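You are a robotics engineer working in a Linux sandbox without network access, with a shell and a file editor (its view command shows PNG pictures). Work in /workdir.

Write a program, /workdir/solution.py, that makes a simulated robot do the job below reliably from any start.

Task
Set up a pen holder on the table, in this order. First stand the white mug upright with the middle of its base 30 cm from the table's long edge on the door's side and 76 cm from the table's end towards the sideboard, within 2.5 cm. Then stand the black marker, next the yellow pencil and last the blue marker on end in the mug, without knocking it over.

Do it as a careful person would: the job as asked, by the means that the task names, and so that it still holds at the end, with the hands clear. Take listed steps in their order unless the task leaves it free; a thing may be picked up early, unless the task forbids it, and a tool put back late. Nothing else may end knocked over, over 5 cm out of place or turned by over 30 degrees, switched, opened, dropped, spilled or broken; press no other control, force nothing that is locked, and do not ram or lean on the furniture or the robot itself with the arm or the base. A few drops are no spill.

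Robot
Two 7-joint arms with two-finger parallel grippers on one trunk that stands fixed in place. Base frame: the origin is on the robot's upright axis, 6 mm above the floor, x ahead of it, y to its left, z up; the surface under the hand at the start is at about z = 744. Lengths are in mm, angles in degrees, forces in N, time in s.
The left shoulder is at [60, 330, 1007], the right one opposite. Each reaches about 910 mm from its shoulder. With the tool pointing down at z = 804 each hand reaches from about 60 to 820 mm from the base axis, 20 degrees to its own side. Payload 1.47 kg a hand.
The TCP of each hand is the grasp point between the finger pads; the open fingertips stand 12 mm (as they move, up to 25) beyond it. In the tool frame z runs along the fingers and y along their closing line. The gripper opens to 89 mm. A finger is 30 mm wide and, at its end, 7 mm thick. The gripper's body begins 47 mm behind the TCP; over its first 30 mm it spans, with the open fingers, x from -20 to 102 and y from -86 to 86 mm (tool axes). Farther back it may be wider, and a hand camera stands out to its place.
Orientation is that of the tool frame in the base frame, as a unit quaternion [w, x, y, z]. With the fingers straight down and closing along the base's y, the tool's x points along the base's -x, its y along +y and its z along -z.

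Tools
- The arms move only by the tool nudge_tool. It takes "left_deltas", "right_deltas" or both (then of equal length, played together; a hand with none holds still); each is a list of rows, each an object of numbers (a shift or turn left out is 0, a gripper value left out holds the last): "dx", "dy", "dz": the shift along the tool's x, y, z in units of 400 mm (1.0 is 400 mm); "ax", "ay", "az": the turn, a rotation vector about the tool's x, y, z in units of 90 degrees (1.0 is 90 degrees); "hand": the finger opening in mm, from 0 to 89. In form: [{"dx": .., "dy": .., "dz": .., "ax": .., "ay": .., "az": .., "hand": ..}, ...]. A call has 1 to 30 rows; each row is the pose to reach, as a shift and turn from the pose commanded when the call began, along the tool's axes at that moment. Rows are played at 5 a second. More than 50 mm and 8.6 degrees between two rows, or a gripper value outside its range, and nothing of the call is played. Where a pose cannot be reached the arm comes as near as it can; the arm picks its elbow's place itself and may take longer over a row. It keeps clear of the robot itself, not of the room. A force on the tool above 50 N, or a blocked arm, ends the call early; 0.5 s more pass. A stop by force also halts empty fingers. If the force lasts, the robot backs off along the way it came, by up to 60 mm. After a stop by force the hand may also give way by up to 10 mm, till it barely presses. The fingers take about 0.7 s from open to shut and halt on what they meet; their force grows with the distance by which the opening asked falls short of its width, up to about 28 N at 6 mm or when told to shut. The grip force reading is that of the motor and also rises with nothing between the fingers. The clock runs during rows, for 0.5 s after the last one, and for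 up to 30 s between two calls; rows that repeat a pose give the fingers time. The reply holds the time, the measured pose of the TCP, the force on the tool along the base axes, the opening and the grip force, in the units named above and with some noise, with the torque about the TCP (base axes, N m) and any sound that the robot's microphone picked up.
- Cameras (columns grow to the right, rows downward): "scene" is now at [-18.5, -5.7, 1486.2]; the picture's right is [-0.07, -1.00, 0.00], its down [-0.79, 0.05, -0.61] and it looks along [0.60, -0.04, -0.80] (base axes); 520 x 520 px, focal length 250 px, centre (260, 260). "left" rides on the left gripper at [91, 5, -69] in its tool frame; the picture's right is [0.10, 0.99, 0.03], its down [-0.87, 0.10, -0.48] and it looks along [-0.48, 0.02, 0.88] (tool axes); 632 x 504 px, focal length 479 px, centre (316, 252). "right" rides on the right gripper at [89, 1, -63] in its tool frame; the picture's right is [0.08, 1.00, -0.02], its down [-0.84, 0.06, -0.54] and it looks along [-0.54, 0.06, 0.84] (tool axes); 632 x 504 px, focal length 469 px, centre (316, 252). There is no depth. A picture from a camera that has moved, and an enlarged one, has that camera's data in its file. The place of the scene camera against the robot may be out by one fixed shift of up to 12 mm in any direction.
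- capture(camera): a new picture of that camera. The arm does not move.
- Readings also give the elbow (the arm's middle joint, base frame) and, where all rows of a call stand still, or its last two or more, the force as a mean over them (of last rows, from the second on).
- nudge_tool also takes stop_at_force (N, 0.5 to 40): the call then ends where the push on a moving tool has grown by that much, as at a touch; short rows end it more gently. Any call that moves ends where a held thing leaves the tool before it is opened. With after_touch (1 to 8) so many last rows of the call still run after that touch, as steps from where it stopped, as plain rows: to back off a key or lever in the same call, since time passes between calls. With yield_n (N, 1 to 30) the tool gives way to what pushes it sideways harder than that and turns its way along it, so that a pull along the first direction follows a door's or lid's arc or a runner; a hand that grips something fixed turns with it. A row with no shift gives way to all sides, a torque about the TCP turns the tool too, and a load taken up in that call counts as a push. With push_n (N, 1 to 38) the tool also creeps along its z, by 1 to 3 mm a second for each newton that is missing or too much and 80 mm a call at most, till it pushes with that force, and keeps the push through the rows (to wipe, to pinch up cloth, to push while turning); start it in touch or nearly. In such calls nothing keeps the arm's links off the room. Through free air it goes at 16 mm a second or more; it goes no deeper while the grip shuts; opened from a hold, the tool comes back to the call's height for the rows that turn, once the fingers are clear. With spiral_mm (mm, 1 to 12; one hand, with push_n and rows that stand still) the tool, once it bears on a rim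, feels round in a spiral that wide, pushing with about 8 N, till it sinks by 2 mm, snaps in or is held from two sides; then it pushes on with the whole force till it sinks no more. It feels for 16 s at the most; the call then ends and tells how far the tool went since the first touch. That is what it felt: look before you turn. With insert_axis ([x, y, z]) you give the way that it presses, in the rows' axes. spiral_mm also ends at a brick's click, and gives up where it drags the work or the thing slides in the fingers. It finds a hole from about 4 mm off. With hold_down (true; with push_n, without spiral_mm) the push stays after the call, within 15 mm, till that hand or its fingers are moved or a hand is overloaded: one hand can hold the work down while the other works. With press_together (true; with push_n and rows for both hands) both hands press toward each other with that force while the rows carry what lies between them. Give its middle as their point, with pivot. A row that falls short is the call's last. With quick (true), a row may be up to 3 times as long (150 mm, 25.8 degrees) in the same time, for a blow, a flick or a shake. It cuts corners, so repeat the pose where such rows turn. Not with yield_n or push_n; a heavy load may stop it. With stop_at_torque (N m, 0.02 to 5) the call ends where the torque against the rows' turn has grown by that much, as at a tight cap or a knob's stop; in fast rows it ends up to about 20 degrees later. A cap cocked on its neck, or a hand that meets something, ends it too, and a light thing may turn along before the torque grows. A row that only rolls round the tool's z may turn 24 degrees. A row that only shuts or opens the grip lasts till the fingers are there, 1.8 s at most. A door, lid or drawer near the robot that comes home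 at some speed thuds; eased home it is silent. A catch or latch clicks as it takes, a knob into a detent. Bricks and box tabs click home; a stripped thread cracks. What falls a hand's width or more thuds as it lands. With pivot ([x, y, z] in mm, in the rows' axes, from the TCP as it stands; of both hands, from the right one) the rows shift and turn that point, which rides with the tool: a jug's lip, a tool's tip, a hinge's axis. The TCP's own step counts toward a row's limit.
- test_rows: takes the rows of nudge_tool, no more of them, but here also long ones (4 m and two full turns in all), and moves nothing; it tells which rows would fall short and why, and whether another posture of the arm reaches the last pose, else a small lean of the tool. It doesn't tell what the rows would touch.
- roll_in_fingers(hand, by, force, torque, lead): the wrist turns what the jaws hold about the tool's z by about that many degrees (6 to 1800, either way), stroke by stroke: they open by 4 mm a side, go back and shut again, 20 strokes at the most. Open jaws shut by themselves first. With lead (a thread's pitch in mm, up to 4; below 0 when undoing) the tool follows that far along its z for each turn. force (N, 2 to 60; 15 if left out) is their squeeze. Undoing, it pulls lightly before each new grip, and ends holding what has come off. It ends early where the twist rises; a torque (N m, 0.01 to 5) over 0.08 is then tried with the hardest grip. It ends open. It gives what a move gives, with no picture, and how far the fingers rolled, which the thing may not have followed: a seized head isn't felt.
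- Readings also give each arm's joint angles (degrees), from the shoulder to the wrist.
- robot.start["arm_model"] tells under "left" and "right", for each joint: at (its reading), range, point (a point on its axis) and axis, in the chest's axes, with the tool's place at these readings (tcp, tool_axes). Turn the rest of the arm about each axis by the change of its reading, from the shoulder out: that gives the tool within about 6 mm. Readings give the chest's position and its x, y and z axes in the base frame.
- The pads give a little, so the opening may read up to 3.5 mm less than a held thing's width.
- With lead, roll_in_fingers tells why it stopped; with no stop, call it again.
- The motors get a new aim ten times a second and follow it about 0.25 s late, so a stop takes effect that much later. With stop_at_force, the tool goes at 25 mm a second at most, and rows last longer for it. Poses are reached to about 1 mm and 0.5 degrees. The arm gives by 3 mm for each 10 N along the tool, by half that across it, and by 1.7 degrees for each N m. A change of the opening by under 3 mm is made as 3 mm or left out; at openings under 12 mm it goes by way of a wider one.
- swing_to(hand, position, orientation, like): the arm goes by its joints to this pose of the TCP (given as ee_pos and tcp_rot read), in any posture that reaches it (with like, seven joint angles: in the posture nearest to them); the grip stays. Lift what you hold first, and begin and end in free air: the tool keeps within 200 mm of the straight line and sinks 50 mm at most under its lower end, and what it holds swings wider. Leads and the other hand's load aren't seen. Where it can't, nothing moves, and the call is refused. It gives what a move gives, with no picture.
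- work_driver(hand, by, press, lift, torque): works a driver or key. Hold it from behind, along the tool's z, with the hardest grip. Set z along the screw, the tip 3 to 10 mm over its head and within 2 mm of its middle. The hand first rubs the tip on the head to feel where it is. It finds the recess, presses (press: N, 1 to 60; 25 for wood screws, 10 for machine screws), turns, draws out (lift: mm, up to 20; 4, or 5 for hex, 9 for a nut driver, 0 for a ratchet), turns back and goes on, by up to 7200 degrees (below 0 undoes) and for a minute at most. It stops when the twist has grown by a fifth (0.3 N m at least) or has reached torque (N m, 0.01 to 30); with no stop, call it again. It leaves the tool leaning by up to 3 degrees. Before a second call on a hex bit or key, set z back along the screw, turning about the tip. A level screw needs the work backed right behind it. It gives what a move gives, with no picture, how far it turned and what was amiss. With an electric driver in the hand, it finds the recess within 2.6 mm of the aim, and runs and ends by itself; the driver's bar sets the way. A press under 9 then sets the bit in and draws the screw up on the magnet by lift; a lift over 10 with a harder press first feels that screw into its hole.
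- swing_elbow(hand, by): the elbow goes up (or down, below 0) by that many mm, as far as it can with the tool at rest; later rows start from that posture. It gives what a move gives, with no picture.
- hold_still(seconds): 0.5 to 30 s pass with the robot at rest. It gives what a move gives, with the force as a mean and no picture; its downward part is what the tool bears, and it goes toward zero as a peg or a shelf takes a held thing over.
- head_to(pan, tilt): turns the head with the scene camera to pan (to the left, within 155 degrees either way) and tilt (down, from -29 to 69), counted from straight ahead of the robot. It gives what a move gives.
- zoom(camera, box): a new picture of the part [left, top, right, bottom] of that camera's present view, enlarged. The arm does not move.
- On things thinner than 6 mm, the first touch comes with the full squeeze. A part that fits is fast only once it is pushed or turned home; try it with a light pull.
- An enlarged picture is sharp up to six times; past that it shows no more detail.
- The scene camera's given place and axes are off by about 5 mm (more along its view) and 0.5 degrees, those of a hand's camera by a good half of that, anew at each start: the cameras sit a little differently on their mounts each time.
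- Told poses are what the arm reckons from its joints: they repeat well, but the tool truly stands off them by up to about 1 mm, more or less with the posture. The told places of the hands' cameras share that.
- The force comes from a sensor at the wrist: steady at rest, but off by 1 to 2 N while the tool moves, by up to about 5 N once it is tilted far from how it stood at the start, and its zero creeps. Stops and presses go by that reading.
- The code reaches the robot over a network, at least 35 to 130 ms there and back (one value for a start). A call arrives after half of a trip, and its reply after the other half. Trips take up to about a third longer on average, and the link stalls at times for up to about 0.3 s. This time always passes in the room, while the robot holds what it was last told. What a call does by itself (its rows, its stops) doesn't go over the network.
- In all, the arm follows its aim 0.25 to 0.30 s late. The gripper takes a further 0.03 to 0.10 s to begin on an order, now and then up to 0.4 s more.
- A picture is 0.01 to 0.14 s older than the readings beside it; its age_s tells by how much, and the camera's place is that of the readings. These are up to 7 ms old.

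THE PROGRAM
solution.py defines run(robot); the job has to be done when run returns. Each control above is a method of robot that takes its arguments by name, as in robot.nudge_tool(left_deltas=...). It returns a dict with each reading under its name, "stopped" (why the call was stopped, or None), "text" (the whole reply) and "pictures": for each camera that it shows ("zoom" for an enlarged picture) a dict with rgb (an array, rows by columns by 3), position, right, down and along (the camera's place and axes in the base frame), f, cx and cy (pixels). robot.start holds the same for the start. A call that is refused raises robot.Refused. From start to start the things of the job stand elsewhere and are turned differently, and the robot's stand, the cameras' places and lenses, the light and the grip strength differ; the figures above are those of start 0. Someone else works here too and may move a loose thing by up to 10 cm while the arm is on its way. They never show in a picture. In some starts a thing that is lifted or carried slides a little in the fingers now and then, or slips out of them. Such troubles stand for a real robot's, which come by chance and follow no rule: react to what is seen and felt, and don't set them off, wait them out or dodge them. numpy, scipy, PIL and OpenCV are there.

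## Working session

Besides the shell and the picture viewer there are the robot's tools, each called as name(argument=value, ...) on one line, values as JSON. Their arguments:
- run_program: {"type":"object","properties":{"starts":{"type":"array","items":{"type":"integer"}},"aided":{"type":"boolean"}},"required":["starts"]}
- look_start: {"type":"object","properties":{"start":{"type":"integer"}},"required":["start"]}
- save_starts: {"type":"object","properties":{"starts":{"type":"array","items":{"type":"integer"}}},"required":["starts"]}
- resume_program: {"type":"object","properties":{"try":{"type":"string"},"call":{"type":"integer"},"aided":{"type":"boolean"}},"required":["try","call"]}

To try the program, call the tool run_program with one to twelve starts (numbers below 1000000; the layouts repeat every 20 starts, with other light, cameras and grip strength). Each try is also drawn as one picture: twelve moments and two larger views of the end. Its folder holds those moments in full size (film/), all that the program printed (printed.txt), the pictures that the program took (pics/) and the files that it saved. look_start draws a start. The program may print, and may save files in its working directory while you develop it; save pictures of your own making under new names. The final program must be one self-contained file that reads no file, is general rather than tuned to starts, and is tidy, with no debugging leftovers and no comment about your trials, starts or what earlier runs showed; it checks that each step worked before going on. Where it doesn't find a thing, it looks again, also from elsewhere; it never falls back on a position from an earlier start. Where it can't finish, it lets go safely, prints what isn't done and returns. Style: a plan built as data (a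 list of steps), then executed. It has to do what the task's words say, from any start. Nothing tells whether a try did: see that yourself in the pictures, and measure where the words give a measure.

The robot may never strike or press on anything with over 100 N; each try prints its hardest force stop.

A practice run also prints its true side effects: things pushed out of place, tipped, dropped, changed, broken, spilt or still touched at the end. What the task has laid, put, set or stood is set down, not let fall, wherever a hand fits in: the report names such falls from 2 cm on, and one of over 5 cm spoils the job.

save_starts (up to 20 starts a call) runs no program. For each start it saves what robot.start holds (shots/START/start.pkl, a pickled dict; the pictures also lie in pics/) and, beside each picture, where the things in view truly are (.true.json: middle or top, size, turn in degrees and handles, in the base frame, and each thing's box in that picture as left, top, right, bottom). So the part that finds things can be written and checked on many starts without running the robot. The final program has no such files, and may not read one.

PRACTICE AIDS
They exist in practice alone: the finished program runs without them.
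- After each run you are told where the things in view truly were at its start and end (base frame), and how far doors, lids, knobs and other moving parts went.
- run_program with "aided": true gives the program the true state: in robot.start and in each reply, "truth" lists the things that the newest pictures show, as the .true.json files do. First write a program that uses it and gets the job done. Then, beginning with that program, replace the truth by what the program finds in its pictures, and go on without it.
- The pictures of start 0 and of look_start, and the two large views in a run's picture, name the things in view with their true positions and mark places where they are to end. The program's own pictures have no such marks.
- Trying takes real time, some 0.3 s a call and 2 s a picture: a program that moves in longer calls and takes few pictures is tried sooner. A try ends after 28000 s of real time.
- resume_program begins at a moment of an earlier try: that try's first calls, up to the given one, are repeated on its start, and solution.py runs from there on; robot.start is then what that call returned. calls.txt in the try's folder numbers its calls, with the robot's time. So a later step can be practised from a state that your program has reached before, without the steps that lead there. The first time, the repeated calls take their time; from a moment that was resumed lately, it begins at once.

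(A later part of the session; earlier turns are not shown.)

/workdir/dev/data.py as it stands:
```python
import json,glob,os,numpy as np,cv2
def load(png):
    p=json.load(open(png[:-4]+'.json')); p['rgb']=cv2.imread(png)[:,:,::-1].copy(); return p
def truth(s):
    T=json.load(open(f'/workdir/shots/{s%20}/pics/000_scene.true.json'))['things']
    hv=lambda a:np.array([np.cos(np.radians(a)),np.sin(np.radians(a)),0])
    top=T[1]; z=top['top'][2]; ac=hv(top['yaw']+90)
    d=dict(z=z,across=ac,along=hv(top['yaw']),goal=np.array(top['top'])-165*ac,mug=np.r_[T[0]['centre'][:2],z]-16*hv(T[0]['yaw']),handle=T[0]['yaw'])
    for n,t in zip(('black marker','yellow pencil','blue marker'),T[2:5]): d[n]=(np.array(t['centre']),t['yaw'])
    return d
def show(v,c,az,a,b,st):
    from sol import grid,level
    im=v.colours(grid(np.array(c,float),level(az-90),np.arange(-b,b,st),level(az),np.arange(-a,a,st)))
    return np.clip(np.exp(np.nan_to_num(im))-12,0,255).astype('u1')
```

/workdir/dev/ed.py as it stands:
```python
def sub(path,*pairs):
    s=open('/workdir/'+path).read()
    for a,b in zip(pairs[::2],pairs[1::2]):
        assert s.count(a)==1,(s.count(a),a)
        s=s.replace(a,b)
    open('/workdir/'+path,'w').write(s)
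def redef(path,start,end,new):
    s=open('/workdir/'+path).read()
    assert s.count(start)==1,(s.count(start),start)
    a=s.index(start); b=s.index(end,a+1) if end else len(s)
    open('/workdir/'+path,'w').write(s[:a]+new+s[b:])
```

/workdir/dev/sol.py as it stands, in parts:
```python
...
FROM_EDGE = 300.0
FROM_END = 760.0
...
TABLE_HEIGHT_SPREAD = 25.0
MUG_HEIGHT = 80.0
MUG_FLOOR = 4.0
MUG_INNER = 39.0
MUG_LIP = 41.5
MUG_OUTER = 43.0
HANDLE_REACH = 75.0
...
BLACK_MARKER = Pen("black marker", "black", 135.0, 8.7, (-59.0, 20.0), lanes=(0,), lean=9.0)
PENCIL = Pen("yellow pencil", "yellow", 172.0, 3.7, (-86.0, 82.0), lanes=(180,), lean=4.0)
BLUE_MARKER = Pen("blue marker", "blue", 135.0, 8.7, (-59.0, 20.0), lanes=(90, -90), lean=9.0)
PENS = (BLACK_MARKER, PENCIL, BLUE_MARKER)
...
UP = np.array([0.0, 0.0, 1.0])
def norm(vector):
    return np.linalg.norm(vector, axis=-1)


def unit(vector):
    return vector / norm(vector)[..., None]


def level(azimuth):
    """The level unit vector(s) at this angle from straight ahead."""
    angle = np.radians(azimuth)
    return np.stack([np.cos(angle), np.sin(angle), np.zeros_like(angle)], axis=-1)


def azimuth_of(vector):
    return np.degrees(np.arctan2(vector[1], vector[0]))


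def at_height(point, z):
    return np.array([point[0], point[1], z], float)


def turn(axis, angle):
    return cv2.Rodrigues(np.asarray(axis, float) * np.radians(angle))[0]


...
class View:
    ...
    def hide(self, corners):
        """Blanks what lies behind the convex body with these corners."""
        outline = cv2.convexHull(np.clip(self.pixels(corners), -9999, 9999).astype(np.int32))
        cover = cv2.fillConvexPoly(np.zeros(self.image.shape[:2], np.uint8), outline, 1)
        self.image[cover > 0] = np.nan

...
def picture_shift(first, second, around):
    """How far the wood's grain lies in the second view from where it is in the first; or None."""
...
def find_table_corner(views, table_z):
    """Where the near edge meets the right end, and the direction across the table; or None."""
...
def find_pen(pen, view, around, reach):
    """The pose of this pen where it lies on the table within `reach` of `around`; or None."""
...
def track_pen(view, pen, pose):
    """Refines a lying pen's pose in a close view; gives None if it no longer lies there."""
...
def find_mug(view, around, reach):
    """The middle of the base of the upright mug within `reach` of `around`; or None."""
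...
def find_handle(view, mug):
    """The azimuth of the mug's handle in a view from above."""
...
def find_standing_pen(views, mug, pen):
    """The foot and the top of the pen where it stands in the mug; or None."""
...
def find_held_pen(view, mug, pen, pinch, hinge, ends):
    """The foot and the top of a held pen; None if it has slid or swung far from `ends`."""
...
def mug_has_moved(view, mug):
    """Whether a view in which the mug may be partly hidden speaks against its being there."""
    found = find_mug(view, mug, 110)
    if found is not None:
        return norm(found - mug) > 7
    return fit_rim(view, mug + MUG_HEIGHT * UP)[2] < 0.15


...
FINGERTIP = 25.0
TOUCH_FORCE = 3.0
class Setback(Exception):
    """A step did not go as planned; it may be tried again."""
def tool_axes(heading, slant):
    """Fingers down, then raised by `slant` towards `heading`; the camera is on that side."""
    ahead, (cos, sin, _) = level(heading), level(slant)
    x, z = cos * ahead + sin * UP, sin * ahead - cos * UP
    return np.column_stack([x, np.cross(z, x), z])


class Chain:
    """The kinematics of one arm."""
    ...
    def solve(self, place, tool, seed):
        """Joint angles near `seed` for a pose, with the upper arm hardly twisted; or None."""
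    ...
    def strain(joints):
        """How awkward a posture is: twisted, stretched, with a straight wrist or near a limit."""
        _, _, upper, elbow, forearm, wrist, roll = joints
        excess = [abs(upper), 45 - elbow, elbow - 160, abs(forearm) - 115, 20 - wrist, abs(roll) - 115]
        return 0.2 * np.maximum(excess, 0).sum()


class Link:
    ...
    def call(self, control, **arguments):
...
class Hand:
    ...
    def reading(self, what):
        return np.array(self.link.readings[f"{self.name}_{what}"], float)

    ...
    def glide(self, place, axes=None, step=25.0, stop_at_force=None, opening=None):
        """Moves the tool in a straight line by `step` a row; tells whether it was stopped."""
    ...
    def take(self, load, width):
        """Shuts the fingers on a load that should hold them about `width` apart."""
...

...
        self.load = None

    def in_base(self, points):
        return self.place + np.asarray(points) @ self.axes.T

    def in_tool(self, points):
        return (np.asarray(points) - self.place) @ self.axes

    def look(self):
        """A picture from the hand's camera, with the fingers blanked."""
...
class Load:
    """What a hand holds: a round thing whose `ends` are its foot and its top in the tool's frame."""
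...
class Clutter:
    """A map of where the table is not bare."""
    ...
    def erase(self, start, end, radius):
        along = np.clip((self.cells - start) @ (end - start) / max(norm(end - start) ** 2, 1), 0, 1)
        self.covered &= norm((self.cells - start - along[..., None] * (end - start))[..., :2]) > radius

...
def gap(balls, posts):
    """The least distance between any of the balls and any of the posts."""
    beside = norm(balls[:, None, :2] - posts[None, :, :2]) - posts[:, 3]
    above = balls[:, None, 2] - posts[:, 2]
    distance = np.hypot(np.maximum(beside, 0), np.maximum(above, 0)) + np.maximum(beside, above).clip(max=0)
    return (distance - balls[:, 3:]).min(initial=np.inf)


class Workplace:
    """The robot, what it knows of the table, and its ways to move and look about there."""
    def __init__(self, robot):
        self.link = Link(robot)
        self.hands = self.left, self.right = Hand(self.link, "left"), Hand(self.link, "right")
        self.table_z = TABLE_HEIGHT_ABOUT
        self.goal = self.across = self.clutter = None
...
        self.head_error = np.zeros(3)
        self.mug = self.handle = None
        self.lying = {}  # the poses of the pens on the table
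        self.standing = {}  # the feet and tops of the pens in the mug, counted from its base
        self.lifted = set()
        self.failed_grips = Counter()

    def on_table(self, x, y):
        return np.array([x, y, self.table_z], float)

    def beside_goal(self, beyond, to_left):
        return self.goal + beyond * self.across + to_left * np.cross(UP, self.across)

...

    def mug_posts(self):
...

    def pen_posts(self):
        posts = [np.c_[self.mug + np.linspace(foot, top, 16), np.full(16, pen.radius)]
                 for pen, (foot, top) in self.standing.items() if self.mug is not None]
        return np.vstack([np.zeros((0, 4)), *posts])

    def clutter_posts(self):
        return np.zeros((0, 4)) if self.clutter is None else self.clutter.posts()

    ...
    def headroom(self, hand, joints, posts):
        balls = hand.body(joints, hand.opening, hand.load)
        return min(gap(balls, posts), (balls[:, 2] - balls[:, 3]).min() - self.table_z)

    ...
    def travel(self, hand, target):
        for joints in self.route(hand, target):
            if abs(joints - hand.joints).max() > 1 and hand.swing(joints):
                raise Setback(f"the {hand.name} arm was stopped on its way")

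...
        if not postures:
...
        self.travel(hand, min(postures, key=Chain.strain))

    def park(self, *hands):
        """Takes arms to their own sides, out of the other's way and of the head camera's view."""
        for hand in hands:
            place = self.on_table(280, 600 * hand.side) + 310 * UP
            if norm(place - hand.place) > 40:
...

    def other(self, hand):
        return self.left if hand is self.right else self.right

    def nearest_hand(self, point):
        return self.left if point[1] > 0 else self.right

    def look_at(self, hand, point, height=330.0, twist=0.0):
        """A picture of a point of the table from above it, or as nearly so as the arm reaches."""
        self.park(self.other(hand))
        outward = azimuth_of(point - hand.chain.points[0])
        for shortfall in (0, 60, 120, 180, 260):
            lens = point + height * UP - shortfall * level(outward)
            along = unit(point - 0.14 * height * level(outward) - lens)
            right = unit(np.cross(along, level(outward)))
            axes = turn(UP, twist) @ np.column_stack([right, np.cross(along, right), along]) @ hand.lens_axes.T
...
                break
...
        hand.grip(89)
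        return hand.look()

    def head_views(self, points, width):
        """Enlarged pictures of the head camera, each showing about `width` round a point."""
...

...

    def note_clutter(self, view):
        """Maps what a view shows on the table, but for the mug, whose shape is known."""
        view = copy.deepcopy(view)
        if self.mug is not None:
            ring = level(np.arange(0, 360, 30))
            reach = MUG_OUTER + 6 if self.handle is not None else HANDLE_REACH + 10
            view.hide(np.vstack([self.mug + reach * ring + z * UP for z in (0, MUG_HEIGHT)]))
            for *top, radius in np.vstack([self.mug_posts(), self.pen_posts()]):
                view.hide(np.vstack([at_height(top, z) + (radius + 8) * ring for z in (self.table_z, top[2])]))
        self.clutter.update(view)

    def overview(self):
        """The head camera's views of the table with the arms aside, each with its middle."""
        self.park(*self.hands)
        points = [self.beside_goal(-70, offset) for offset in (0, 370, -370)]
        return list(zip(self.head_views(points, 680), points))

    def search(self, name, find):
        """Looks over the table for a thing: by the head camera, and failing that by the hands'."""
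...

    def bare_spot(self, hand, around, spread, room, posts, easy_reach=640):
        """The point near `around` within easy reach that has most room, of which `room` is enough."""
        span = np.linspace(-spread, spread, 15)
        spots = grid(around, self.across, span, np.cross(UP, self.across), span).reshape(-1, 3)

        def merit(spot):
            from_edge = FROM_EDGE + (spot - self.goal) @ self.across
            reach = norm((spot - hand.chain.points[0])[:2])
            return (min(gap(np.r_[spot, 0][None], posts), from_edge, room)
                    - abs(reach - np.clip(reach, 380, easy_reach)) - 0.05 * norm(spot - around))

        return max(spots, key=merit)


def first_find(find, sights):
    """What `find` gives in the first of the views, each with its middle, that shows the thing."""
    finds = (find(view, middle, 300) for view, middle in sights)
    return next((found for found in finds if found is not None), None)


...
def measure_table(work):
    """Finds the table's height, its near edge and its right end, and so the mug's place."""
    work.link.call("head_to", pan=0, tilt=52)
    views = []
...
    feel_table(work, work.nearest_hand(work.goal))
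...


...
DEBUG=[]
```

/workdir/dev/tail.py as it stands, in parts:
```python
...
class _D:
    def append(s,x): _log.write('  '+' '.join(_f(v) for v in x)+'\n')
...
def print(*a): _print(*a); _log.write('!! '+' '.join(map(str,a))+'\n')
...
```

```bash
cd /workdir && cat > parts/4_steps.py <<'E'
# ---------------------------------------------------------------- the table

def calibrate_camera(work, hand):
    """Finds how far a hand's camera sits off its told place, from two views half a turn apart."""
    point = work.on_table(520, 170 * hand.side)
    first = work.look_at(hand, point, 300, twist=90)
    axes = hand.axes
    shift = picture_shift(first, work.look_at(hand, point, 300, twist=-90), point)
    if shift is not None:
        hand.lens_error += axes.T @ shift / 2


def adopt_corner(work, views):
    found = find_table_corner(views, work.table_z)
    if found is None:
        return False
    corner, work.across = found
    work.goal = corner + FROM_EDGE * work.across + FROM_END * np.cross(UP, work.across)
    work.clutter = Clutter(corner, work.across)
    return True


def find_edges(work, views):
    """Finds the table's corner in the views, adding views from elsewhere if need be."""
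    spare_points = [(400, -300), (500, -850), (480, -600), (400, 300)]
    while not adopt_corner(work, views):
        if not spare_points:
            raise Setback("the table's edges are not to be seen")
        point = work.on_table(*spare_points.pop(0))
        views.append(work.look_at(work.nearest_hand(point), point, 420))


def feel_table(work, hand):
    """Finds the table's height by touching a bare spot with the fingertips."""
    around = work.beside_goal(-130, 0)
    work.note_clutter(work.look_at(hand, around, 420))
    spot = work.bare_spot(hand, around, 90, 130, work.posts()) + FINGERTIP * UP
    axes = tool_axes(azimuth_of(spot - hand.chain.points[0]), 0)
    hand.grip(20)
    work.go_to(hand, spot + 100 * UP, axes)
    if (hand.glide(spot + TABLE_HEIGHT_SPREAD * UP, axes, stop_at_force=TOUCH_FORCE + 1)
            or not hand.glide(spot - TABLE_HEIGHT_SPREAD * UP, axes, 1.5, TOUCH_FORCE + 1)):
        raise Setback("the table was not felt at a likely height")
    work.table_z = hand.place[2] - FINGERTIP
    hand.glide(spot + 100 * UP, axes)


def measure_table(work):
    """Finds the table's height, its near edge and its right end, and so the mug's place."""
    views = []
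    for hand, y in ((work.left, 40), (work.right, -720)):
        calibrate_camera(work, hand)
        views.append(work.look_at(hand, work.on_table(430, y), 420))
    find_edges(work, views)
    feel_table(work, work.nearest_hand(work.goal))
    find_edges(work, views)
    work.measured = True


def table_is_measured(work):
    return work.measured


# ---------------------------------------------------------------- taking stock

def look_at_mug(work):
    """Measures the mug from above, where it was last known to be; gives the view or None."""
    for _ in range(3):
        expected = work.mug
        hand = min(work.hands, key=lambda hand: norm(hand.place - expected))
        view = work.look_at(hand, expected)
        work.mug = find_mug(view, expected, 150)
        if work.mug is None:
            break
        if norm(work.mug - expected) < 35:
            work.handle = find_handle(view, work.mug)
            return view
    work.mug = work.handle = None
    return None


def locate_mug(work):
    """Measures the mug, searching for it if need be; gives its views from above and from the head."""
    from_above = None if work.mug is None else look_at_mug(work)
    if from_above is None:
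        work.mug = work.search("mug", find_mug)
        from_above = look_at_mug(work)
    if from_above is None:
        raise Setback("the mug is not where it was seen")
    work.park(*work.hands)
    from_head = work.head_view_of_mug()
    seen = find_mug(from_head, work.mug, 40)
    if seen is not None and norm(work.head_error + work.mug - seen) < 35:
        work.head_error += work.mug - seen
        from_head.position += work.mug - seen
    DEBUG.append(("inmug", from_above, from_head, work.mug, work.head_error, seen is not None))
    return from_above, from_head


def take_stock(work):
    """Finds out where the mug is, which pens are in it, and what lies on the table."""
    mug_views = locate_mug(work)
    sights = work.overview()
    for pen in PENS:
        lying = first_find(partial(find_pen, pen), sights)
        standing = find_standing_pen(mug_views, work.mug, pen) if pen in work.lifted else None
        signs = (pen in work.standing, standing is not None, lying is None)
        DEBUG.append(("signs", pen.name, signs, lying))
        work.lying.pop(pen, None)
        if sum(signs) < 2:
            work.standing.pop(pen, None)
            if lying is not None:
                work.lying[pen] = lying
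        elif standing is not None:
            work.standing[pen] = standing - work.mug
    work.clutter.erase(work.mug, work.mug, MUG_OUTER + 15)
    for view in [view for view, _ in sights[::-1]] + [mug_views[0]]:
        work.note_clutter(view)


# ---------------------------------------------------------------- picking up and laying down pens

# The centre of the rounded fingertip corner that is lowest in a slanted grip, and its radius.
FINGER_CORNER = np.array([-13.0, 0.0, FINGERTIP - 2])
CORNER_RADIUS = 2.5
GRIP_FROM_END = 22.0


@dataclass(frozen=True)
class PenGrip:
    """A way to pinch a lying pen. The end on the camera's side is to become its foot."""
    pen: Pen
    hand: Hand
    head_is_foot: bool
    from_top: float
    slant: float
    roll: float

    @property
    def opening(self):
        return 2 * self.pen.radius + (10 if self.roll else 18)

    @property
    def depth(self):
        """How far the fingertips get past the pen's axis before they touch the table."""
        cos, sin, _ = level(abs(self.roll))
        return (self.pen.radius - (self.opening / 2 + 7) * sin) / cos

    @property
    def fit_for_mug(self):
        """Any other grip only serves to lay the pen somewhere handier."""
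        return self.from_top == GRIP_FROM_END and self.slant > 10 and self.depth > 3.5

    @property
    def drawback(self):
        return 0.4 * abs(self.slant - 27) + 0.8 * abs(self.roll) + (0 if self.fit_for_mug else 22)

    def pose(self, lying):
        """The tool's place and axes for the pinch, and the direction it comes from."""
        to_foot = lying.to_head if self.head_is_foot else -lying.to_head
        rolled = turn(to_foot, self.roll)
        axes = rolled @ tool_axes(azimuth_of(to_foot), self.slant)
        corner = (lying.middle - to_foot * (self.pen.length / 2 - self.from_top)
                  - (self.depth - CORNER_RADIUS) * rolled @ UP)
        return corner - axes @ FINGER_CORNER, axes, rolled @ UP


def plan_pen_grip(work, pen, lying):
    """The best grip for a lying pen, and the posture above it."""
    work.clutter.erase(*lying.ends(pen), pen.radius + 9)
    posts = work.posts()
    grips = [PenGrip(pen, *choice) for choice in product(
        work.hands, (True, False), (GRIP_FROM_END, pen.length / 2, pen.length - GRIP_FROM_END),
        (3, 15, 27, 40, 52), (0, 7, -7, 14, -14))]
    best, best_merit = None, -np.inf
    for grip in sorted((grip for grip in grips if grip.depth > 1.7), key=lambda grip: grip.drawback):
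        if best_merit > 30 - grip.drawback:
            break
        hand = grip.hand
        place, axes, back = grip.pose(lying)
        for pick in hand.chain.postures(place, axes):
            above = hand.chain.solve(place + 100 * back, axes, pick)
            if above is None:
                continue
            room = gap(hand.body(pick, grip.opening), posts)
            merit = (min(room, 20) + 2 * min(room, 5) - max(Chain.strain(pick), Chain.strain(above))
                     - grip.drawback - 15 * work.failed_grips[grip] + 0.01 * min(hand.side * place[1], 0))
            if merit > best_merit:
                best, best_merit = (grip, above), merit
                DEBUG.append(("pengrip", hand.name, 1 if grip.head_is_foot else -1, grip.from_top, grip.slant, grip.roll, room, merit, pick.round()))
    if best is None:
        raise Setback(f"the {pen.name} is out of reach")
    return best


def locate_pen(work, pen):
    """Measures a lying pen from above, searching for it if need be."""
    lying = work.lying.get(pen) or work.search(pen.name, partial(find_pen, pen))
    grip, _ = plan_pen_grip(work, pen, lying)
    for _ in range(3):
        expected = at_height(lying.middle, work.table_z)
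        view = work.look_at(grip.hand, expected, 360)
        lying = find_pen(pen, view, expected, 140)
        if lying is None:
            break
        if norm(lying.middle - expected) < 50:
            work.note_clutter(view)
            return lying
    raise Setback(f"the {pen.name} is not where it was seen")


def pick_pen(work, pen):
    """Lifts a pen off the table; gives the grip."""
    lying = locate_pen(work, pen)
    grip, above = plan_pen_grip(work, pen, lying)
    hand = grip.hand
    work.park(work.other(hand))
    hand.grip(grip.opening)
    work.travel(hand, above)
    work.failed_grips[grip] += 1
    for height in (30, 10):
        lying = track_pen(hand.look(), pen, lying)
        if lying is None:
            raise Setback(f"the {pen.name} is no longer where it was seen")
        place, axes, back = grip.pose(lying)
        if hand.glide(place + height * back, axes, 5.0, TOUCH_FORCE):
            raise Setback(f"the hand met something above the {pen.name}")
    hand.glide(place - 4 * back, axes, 1.2, TOUCH_FORCE)
    DEBUG.append(("touch", hand.place - place))
    if hand.place[2] > place[2] + 3.5:
        raise Setback(f"the fingers did not get down beside the {pen.name}")
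    ends = hand.in_tool(lying.ends(pen)) * [1, 0, 1]
    hand.take(Load(pen.name, ends[::-1] if grip.head_is_foot else ends, pen.radius), 2 * pen.radius)
    work.lifted.add(pen)
    hand.glide(place + 45 * UP, axes, 10.0)
    work.failed_grips.clear()
    return grip


def leave_edge(work, hand):
    """Brings a pen that was lying near the table's edge further over the table before it is raised."""
    from_edge = FROM_EDGE + ((hand.in_base(hand.load.ends) - work.goal) @ work.across).min()
    inward = hand.chain.solve(hand.place + (110 - from_edge) * work.across, hand.axes, hand.joints)
    if from_edge < 90 and inward is not None and work.headroom(hand, inward, work.posts()) > 25:
        work.travel(hand, inward)


def lay_pen(work, hand):
    """Lays the held pen on a bare spot, pointing the way that suits this arm."""
    load = hand.load
    posts = np.vstack([work.posts(), [*(work.goal + MUG_HEIGHT * UP), MUG_OUTER]])
    spot = work.bare_spot(hand, work.beside_goal(-150, 170 * hand.side), 210, 115, posts)
    heading = azimuth_of(spot - hand.chain.points[0])
    axes = tool_axes(heading, load.slant)
    place = spot + load.radius * UP - axes @ load.ends.mean(axis=0)
    work.go_to(hand, place + np.clip(hand.place[2] - place[2], 45, 170) * UP, axes)
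    hand.glide(place - 6 * UP, axes, 2.0, TOUCH_FORCE)
    # A pen that has swung in the fingers lands on its foot, and is then turned flat about that.
    height = hand.place[2] - place[2]
    if height > 10:
        arm = max(norm(load.ends[0] - FINGER_CORNER), height)
        over_foot = place + np.sqrt(arm ** 2 - height ** 2) * level(heading)
        for z in np.array([0.7, 0.35, 0]) * height:
            hand.glide(over_foot - np.sqrt(arm ** 2 - z ** 2) * level(heading) + z * UP, axes, 4.0, 10.0)
    hand.let_go(2 * load.radius + 14)
    hand.glide(hand.place + 80 * UP, step=12.0)


# ---------------------------------------------------------------- the mug

MUG_OPENING = 32.0
RIM_WIDTH = 10.0
# A mug that is pinched at its rim hangs a little askew, with its base this far towards the pinch.
MUG_SKEW = 7.0


def plan_mug_grip(work):
    """A pinch of the rim that suits both places: hand, posture above it, pose, and the turn."""
    clutter = work.clutter_posts()
    around_mug = np.vstack([clutter, work.handle_posts(), work.pen_posts()])
    height = (170 if work.standing else 70) * UP
    best, best_merit = None, -np.inf
    for hand, bearing, side, slant in product(work.hands, range(-60, 61, 20), (90, -90), (12, 24, 36)):
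        heading = azimuth_of(work.mug - hand.chain.points[0]) + bearing
        axes = tool_axes(heading, slant)
        offset = (MUG_LIP - 1) * level(heading + side) + (MUG_HEIGHT - 12) * UP - 8 * axes[:, 2]
        picks = hand.chain.postures(work.mug + offset, axes)
        if not picks:
            continue
        pick = min(picks, key=Chain.strain)
        above = hand.chain.solve(work.mug + offset + height, axes, pick)
        room = gap(hand.body(pick, MUG_OPENING), around_mug)
        for twist in (0, 25, -25) if above is not None else ():
            spin = turn(UP, twist)
            put = hand.chain.solve(work.goal + spin @ offset, spin @ axes, pick)
            if put is None:
                continue
            handle = work.goal + (HANDLE_REACH - 10) * level(work.handle + twist) + 40 * UP
            balls = np.vstack([hand.body(put, MUG_OPENING), [*handle, 10]])
            merit = (min(room, 20) + min(gap(balls, clutter), 20) - Chain.strain(pick) - Chain.strain(put)
                     - 0.15 * abs(slant - 22) - 0.03 * abs(twist) - 0.02 * abs(bearing))
            if merit > best_merit:
                best, best_merit = (hand, above, offset, axes, spin), merit
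                DEBUG.append(("muggrip", hand.name, bearing, side, slant, twist, room, merit))
    if best is None:
        raise Setback("the mug is out of reach")
    return best


def plan_mug_way(work, spin):
    """A point to carry the mug by, and the height that this way needs."""
    posts = work.clutter_posts()
    handle = level(work.handle) * (HANDLE_REACH - 12)
    sideways = unit(np.cross(UP, work.goal - work.mug))
    ways = []
    for detour in range(-150, 151, 30):
        via = (work.mug + work.goal) / 2 + detour * sideways
        if detour and (work.goal - via) @ work.across > FROM_EDGE - 90:
            continue
        track = np.vstack([np.linspace(work.mug, via, 12), np.linspace(via, work.goal, 12)])
        height = 0.0
        for offset, radius in ((0, MUG_OUTER), (handle, 12), (spin @ handle, 12)):
            beside = norm((track + offset)[:, None, :2] - posts[None, :, :2]).min(axis=0) - posts[:, 3]
            height = max(height, (posts[beside < radius + 10, 2] - work.table_z).max(initial=0))
        ways.append((height + 0.05 * abs(detour), via, max(30.0, height + 18)))
    return min(ways, key=lambda way: way[0])[1:]


def set_mug_down(work, hand):
    """Lowers the mug until it stands, lets go of it and takes the fingers out."""
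    work.mug = at_height(hand.in_base(hand.load.ends[0]), work.table_z)
    place = work.mug - hand.axes @ hand.load.ends[0]
    if not hand.glide(place + 12 * UP, None, 3.0, TOUCH_FORCE):
        hand.glide(place - 12 * UP, None, 1.5, TOUCH_FORCE)
    hand.let_go(MUG_OPENING)
    hand.glide(hand.place + (170 if work.standing else 70) * UP, step=15.0)


def move_mug(work):
    hand, above, offset, axes, spin = plan_mug_grip(work)
    via, height = plan_mug_way(work, spin)
    DEBUG.append(("mugway", via, height))
    work.park(work.other(hand))
    hand.grip(MUG_OPENING)
    work.travel(hand, above)
    for place in (work.mug + offset + 48 * UP, work.mug + offset):
        if mug_has_moved(hand.look(), work.mug):
            raise Setback("the mug is no longer where it was seen")
        if hand.glide(place, axes, 4.0, TOUCH_FORCE):
            raise Setback("the fingers met something at the mug's rim")
    offset = offset - MUG_SKEW * level(azimuth_of(offset))
    unladen = hand.reading("contact_force")[2]
    hand.take(Load("mug", np.array([-offset, MUG_HEIGHT * UP - offset]) @ axes, MUG_OUTER), RIM_WIDTH)
    hand.glide(work.mug + offset + height * UP, axes, 8.0)
    for point, turned in ((via, np.eye(3)), (work.goal, spin)):
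        drags = hand.reading("contact_force")[2] > unladen + 0.5
        if drags or hand.glide(point + turned @ offset + height * UP, turned @ axes, 8.0, TOUCH_FORCE + 2):
            raise Setback("the mug does not hang free")
    set_mug_down(work, hand)


def place_mug(work):
    """Stands the mug on its place, or first clears away a pen that lies there."""
    if work.mug is None:
        raise Setback("the mug has not been found")
    for pen, lying in work.lying.items():
        if norm(np.linspace(*lying.ends(pen), 20) - work.goal).min() < MUG_OUTER + pen.radius + 8:
            lay_pen(work, pick_pen(work, pen).hand)
            return
    move_mug(work)


def mug_is_placed(work):
    """With pens in it, the mug is not moved for the last few millimetres."""
    return work.mug is not None and norm(work.mug - work.goal) < (16 if work.standing else 9)


# ---------------------------------------------------------------- standing pens in the mug

RIM_GAP = 3.0
ABOVE_MUG = 110.0


def insertion_pose(work, pen, load, heading, lane):
    """The tool's pose when the pen stands on the mug's floor and leans towards the rim at `lane`."""
    from_middle = MUG_INNER - pen.radius - RIM_GAP - (MUG_HEIGHT - MUG_FLOOR) * np.tan(np.radians(pen.lean))
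    axes = turn(level(lane + 90), pen.lean) @ tool_axes(heading + 180, load.slant - 90)
    return work.mug + from_middle * level(lane) + MUG_FLOOR * UP - axes @ load.ends[0], axes


def plan_insertion(work, hand, pen):
    """The hand's heading, the pen's lane, and the posture above the mug.

    The hand comes from its own side, where it does not hide the pen from the head camera.
    """
    clutter, mug, pens = work.clutter_posts(), work.mug_posts(), work.pen_posts()
    opening = 2 * pen.radius + 22
    best, best_merit = None, -np.inf
    for heading in -hand.side * np.arange(45, 106, 15):
        seeds = hand.chain.postures(*insertion_pose(work, pen, hand.load, heading, heading + 180))
        for seed, lane in product(seeds, range(0, 360, 30)):
            place, axes = insertion_pose(work, pen, hand.load, heading, lane)
            down = hand.chain.solve(place, axes, seed)
            above = None if down is None else hand.chain.solve(place + ABOVE_MUG * UP, axes, down)
            if above is None:
                continue
            body = hand.body(down, opening)
            rooms = np.array([gap(body, clutter), gap(body, mug) + 8, (body[:, 2] - body[:, 3]).min() - work.table_z,
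                              gap(hand.body(down, opening, hand.load), pens)])
            merit = (np.minimum(rooms, 14).sum() + 2 * np.minimum(rooms, 5).sum()
                     + 6 * max(level(pen.lanes) @ level(lane)) - 0.1 * abs(abs(heading) - 88)
                     - max(Chain.strain(down), Chain.strain(above)))
            if merit > best_merit:
                best, best_merit = (heading, lane, above), merit
                DEBUG.append(("insert", heading, lane, rooms, merit, down.round()))
    if best is None:
        raise Setback(f"the {pen.name} cannot be turned upright over the mug")
    return best


def watch_mug(work, hand):
    """The head camera's view of the mug with the gripper blanked, if the mug is still there."""
    view = work.head_view_of_mug()
    view.hide(hand.in_base(list(product((-30, 30), (-52, 52), (-45, -260)))))
    if mug_has_moved(view, work.mug):
        raise Setback("the mug is no longer where it was seen")
    return view


def lean_on_rim(hand, lane):
    """Opens the fingers gradually, so that the pen sinks against the rim, and draws them back."""
    _, closing, forward = hand.axes.T
    hand.let_go(max(hand.opening + 4, 12.5))
    hand.glide(hand.place + 6 * (level(lane) @ closing) * closing, step=1.3, opening=hand.opening + 15)
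    back = -level(azimuth_of(forward))
    hand.glide(hand.place + 45 * back + 20 * UP, step=8.0)
    hand.glide(hand.place + 20 * back + 80 * UP)


def insert_pen(work, hand, pen):
    heading, lane, above = plan_insertion(work, hand, pen)
    leave_edge(work, hand)
    work.travel(hand, above)
    foot, top = ends = hand.in_base(hand.load.ends)
    view = watch_mug(work, hand)
    DEBUG.append(("above", view))
    ends = find_held_pen(view, work.mug, pen, top + GRIP_FROM_END * unit(foot - top), hand.axes[:, 1], ends)
    if ends is None:
        raise Setback(f"the {pen.name} has shifted in the fingers")
    hand.load.ends = hand.in_tool(ends)
    place, axes = insertion_pose(work, pen, hand.load, heading, lane)
    hand.glide(place + (ABOVE_MUG - 10) * UP, axes, 6.0)
    touched = hand.glide(place + 10 * UP, axes, 3.0, 2.0) or hand.glide(place - 12 * UP, axes, 1.2, 2.0)
    DEBUG.append(("floor", hand.place - place))
    if not touched or hand.place[2] > place[2] + 18:
        raise Setback(f"the {pen.name} did not come down on the mug's floor")
    watch_mug(work, hand)
    work.standing[pen] = hand.in_base(hand.load.ends) - work.mug
    lean_on_rim(hand, lane)


def stand_pen(work, pen):
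    """Stands a pen in the mug, or first lays it somewhere handier."""
    grip = pick_pen(work, pen)
    if grip.fit_for_mug:
        insert_pen(work, grip.hand, pen)
    else:
        lay_pen(work, grip.hand)


def pen_is_standing(work, pen):
    return pen in work.standing


# ---------------------------------------------------------------- after a setback

def free_hands(work):
    """Puts down what the hands still hold, on bare table, and raises them."""
    for hand in work.hands:
        if hand.load is not None and hand.load.name == "mug":
            base = at_height(hand.in_base(hand.load.ends[0]), work.table_z)
            spot = work.bare_spot(hand, base, 100, MUG_OUTER + 10, work.clutter_posts(), easy_reach=900)
            hand.glide(hand.place + spot - base, None, 8.0, 8.0)
            set_mug_down(work, hand)
        near_mug = work.mug is not None and norm((hand.place - work.mug)[:2]) < 120
        height = work.table_z + (260 if near_mug else 130)
        if hand.place[2] < height:
            hand.glide(at_height(hand.place, height), step=10.0)
        if hand.load is not None:
            lay_pen(work, hand)


def withdraw(work):
    free_hands(work)
    work.park(*work.hands)


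E
cat > parts/5_plan.py <<'E'
# ---------------------------------------------------------------- the plan

@dataclass(frozen=True)
class Step:
    aim: str
    action: Callable
    is_done: Callable
    arguments: tuple = ()
    tries: int = 8


PLAN = [
    Step("measure the table", measure_table, table_is_measured, tries=3),
    Step("stand the mug on its place", place_mug, mug_is_placed),
    Step("stand the black marker in the mug", stand_pen, pen_is_standing, (BLACK_MARKER,)),
    Step("stand the yellow pencil in the mug", stand_pen, pen_is_standing, (PENCIL,)),
    Step("stand the blue marker in the mug", stand_pen, pen_is_standing, (BLUE_MARKER,)),
]


def attempt(action, work, *arguments):
    """Runs an action; tells whether it went through without a setback."""
    try:
        action(work, *arguments)
        return True
    except Setback as setback:
        print(f"Setback: {setback}.")
        return False


def open_steps(work):
    return [step for step in PLAN if not step.is_done(work, *step.arguments)]


def run(robot):
    """Works on the first step that is not done, and takes stock after each try."""
    work = Workplace(robot)
    tried = Counter()
    while (to_do := open_steps(work)) and tried[to_do[0]] < to_do[0].tries:
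        step = to_do[0]
        tried[step] += 1
        if not attempt(step.action, work, *step.arguments):
            if not any(attempt(free_hands, work) for _ in range(3)):
                break
        if work.measured:
            attempt(take_stock, work)
    attempt(withdraw, work)
    print("Not done: " + "; ".join(step.aim for step in to_do) if to_do else "The pen holder is set up.")
E
python3 - <<'E'
import sys; sys.path.insert(0,'dev')
from ed import *
sub('parts/2_arm.py','''    def in_base(self, points):''','''    def let_go(self, opening):
        self.grip(opening)
        self.load = None

    def in_base(self, points):''')
sub('parts/3_scene.py','''        self.goal = self.across = self.clutter = None
''','''        self.goal = self.across = self.clutter = None
        self.measured = False
''',
'''    def park(self''','''    def go_to(self, hand, place, axes):
        postures = hand.chain.postures(place, axes)
        if not postures:
            raise Setback(f"a place is out of the {hand.name} arm's reach")
        self.travel(hand, min(postures, key=Chain.strain))

    def park(self''',
'''                postures = hand.chain.postures(place, tool_axes(50 * hand.side, 0))
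                self.travel(hand, min(postures, key=Chain.strain))
''','''                self.go_to(hand, place, tool_axes(50 * hand.side, 0))
''',
'''            postures = hand.chain.postures(lens - axes @ hand.lens, axes)
            if postures:
                self.travel(hand, min(postures, key=Chain.strain))
                hand.grip(89)
                return hand.look()
        raise Setback("a place to look at is out of reach")
''','''            if hand.chain.postures(lens - axes @ hand.lens, axes):
                break
        self.go_to(hand, lens - axes @ hand.lens, axes)
        hand.grip(89)
        return hand.look()
''',
'''    def note_clutter(self''','''    def head_view_of_mug(self):
        return self.head_views([self.mug + 120 * UP], 330)[0]

    def note_clutter(self''',
'room, posts):','room, posts, easy_reach=640):','np.clip(reach, 380, 640)','np.clip(reach, 380, easy_reach)')
redef('parts/3_scene.py','    def mug_posts(','    def pen_posts(','''    def handle_posts(self):
        reaches = () if self.mug is None or self.handle is None else (50, 59, 68)
        posts = [(*(self.mug + MUG_HEIGHT * UP + reach * level(self.handle)), 8) for reach in reaches]
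        return np.reshape(posts, (-1, 4))

    def mug_posts(self):
        rays = () if self.mug is None else level(np.arange(0, 360, 10))
        posts = [(*(self.mug + MUG_HEIGHT * UP + (MUG_INNER + MUG_OUTER) / 2 * ray), 3) for ray in rays]
        return np.vstack([*posts, self.handle_posts()])

''')
sub('parts/4_steps.py','''    views = []
    for hand, y in''','''    work.link.call("head_to", pan=0, tilt=52)
    views = []
    for hand, y in''')
E
cat > dev/sumr.py <<'E'
import sys,glob,pickle,re,json,numpy as np
sys.path.insert(0,'/workdir/dev')
from data import truth
np.set_printoptions(precision=1,suppress=True)
hv=lambda a:np.array([np.cos(np.radians(a)),np.sin(np.radians(a)),0])
for d in sorted(sum((glob.glob(f'/workdir/runs/{a}*') for a in sys.argv[1:]),[]),key=lambda d:(d[:18],int(d.split('start')[1]))):
    V=pickle.load(open(d+'/views.pkl','rb')); L=open(d+'/log.txt').read(); out=[]; errs=[]
    for k in re.findall(r'inmug view(\d+)',L):
        v=V[int(k)]; m=[t for t in v['truth'] if t['name']=='enamel mug']
        if not m: continue
        m=m[0]; ax=np.array(m['centre'])-16*hv(m['yaw']); errs.append(np.hypot(*(V[int(k)+1]['mug']-ax)[:2])); s=''
        for t in v['truth']:
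            if t is not m and t['centre'][2]>v['z']+30:
                c=np.array(t['centre'])-ax; s+=f"{t['name'][0]}{t['foot_top_z'][1]-t['foot_top_z'][0]:.0f}@{np.degrees(np.arctan2(c[1],c[0])):.0f} "
        if s and (not out or s!=out[-1]): out.append(s)
    ins=[]
    for l in L.split('\n'):
        if l.startswith('  insert'): last=l.split()[1]+'/'+l.split()[2]
        if l.startswith('  heldfit'): ins.append(last+' a'+l.split('[[')[1].split(',')[0]+' s'+'/'.join(l.split()[-2:]).replace('0.',''))
        if l.startswith('  floor'): ins[-1]+=' f'+l.strip(' ]').split()[-1]
    odd=[m for m in re.findall(r'signs (\w+) \w+ \((.*?)\)',L) if m[1] not in('True, True, True','False, False, False')]
    print(d.split('/')[-1],f"mugerr{max(errs,default=0):.1f}",'| '.join(out),'\n     ',' | '.join(ins),[a[:3]+''.join(w[0] for w in b.split()) for a,b in odd] or '', 'POSTURE'*('POSTURE' in L))
E
dev/build.sh dev/tail.py; python3 -m pyflakes dev/sol.py 2>&1 | head
```

```text
python3.13: No module named pyflakes
```

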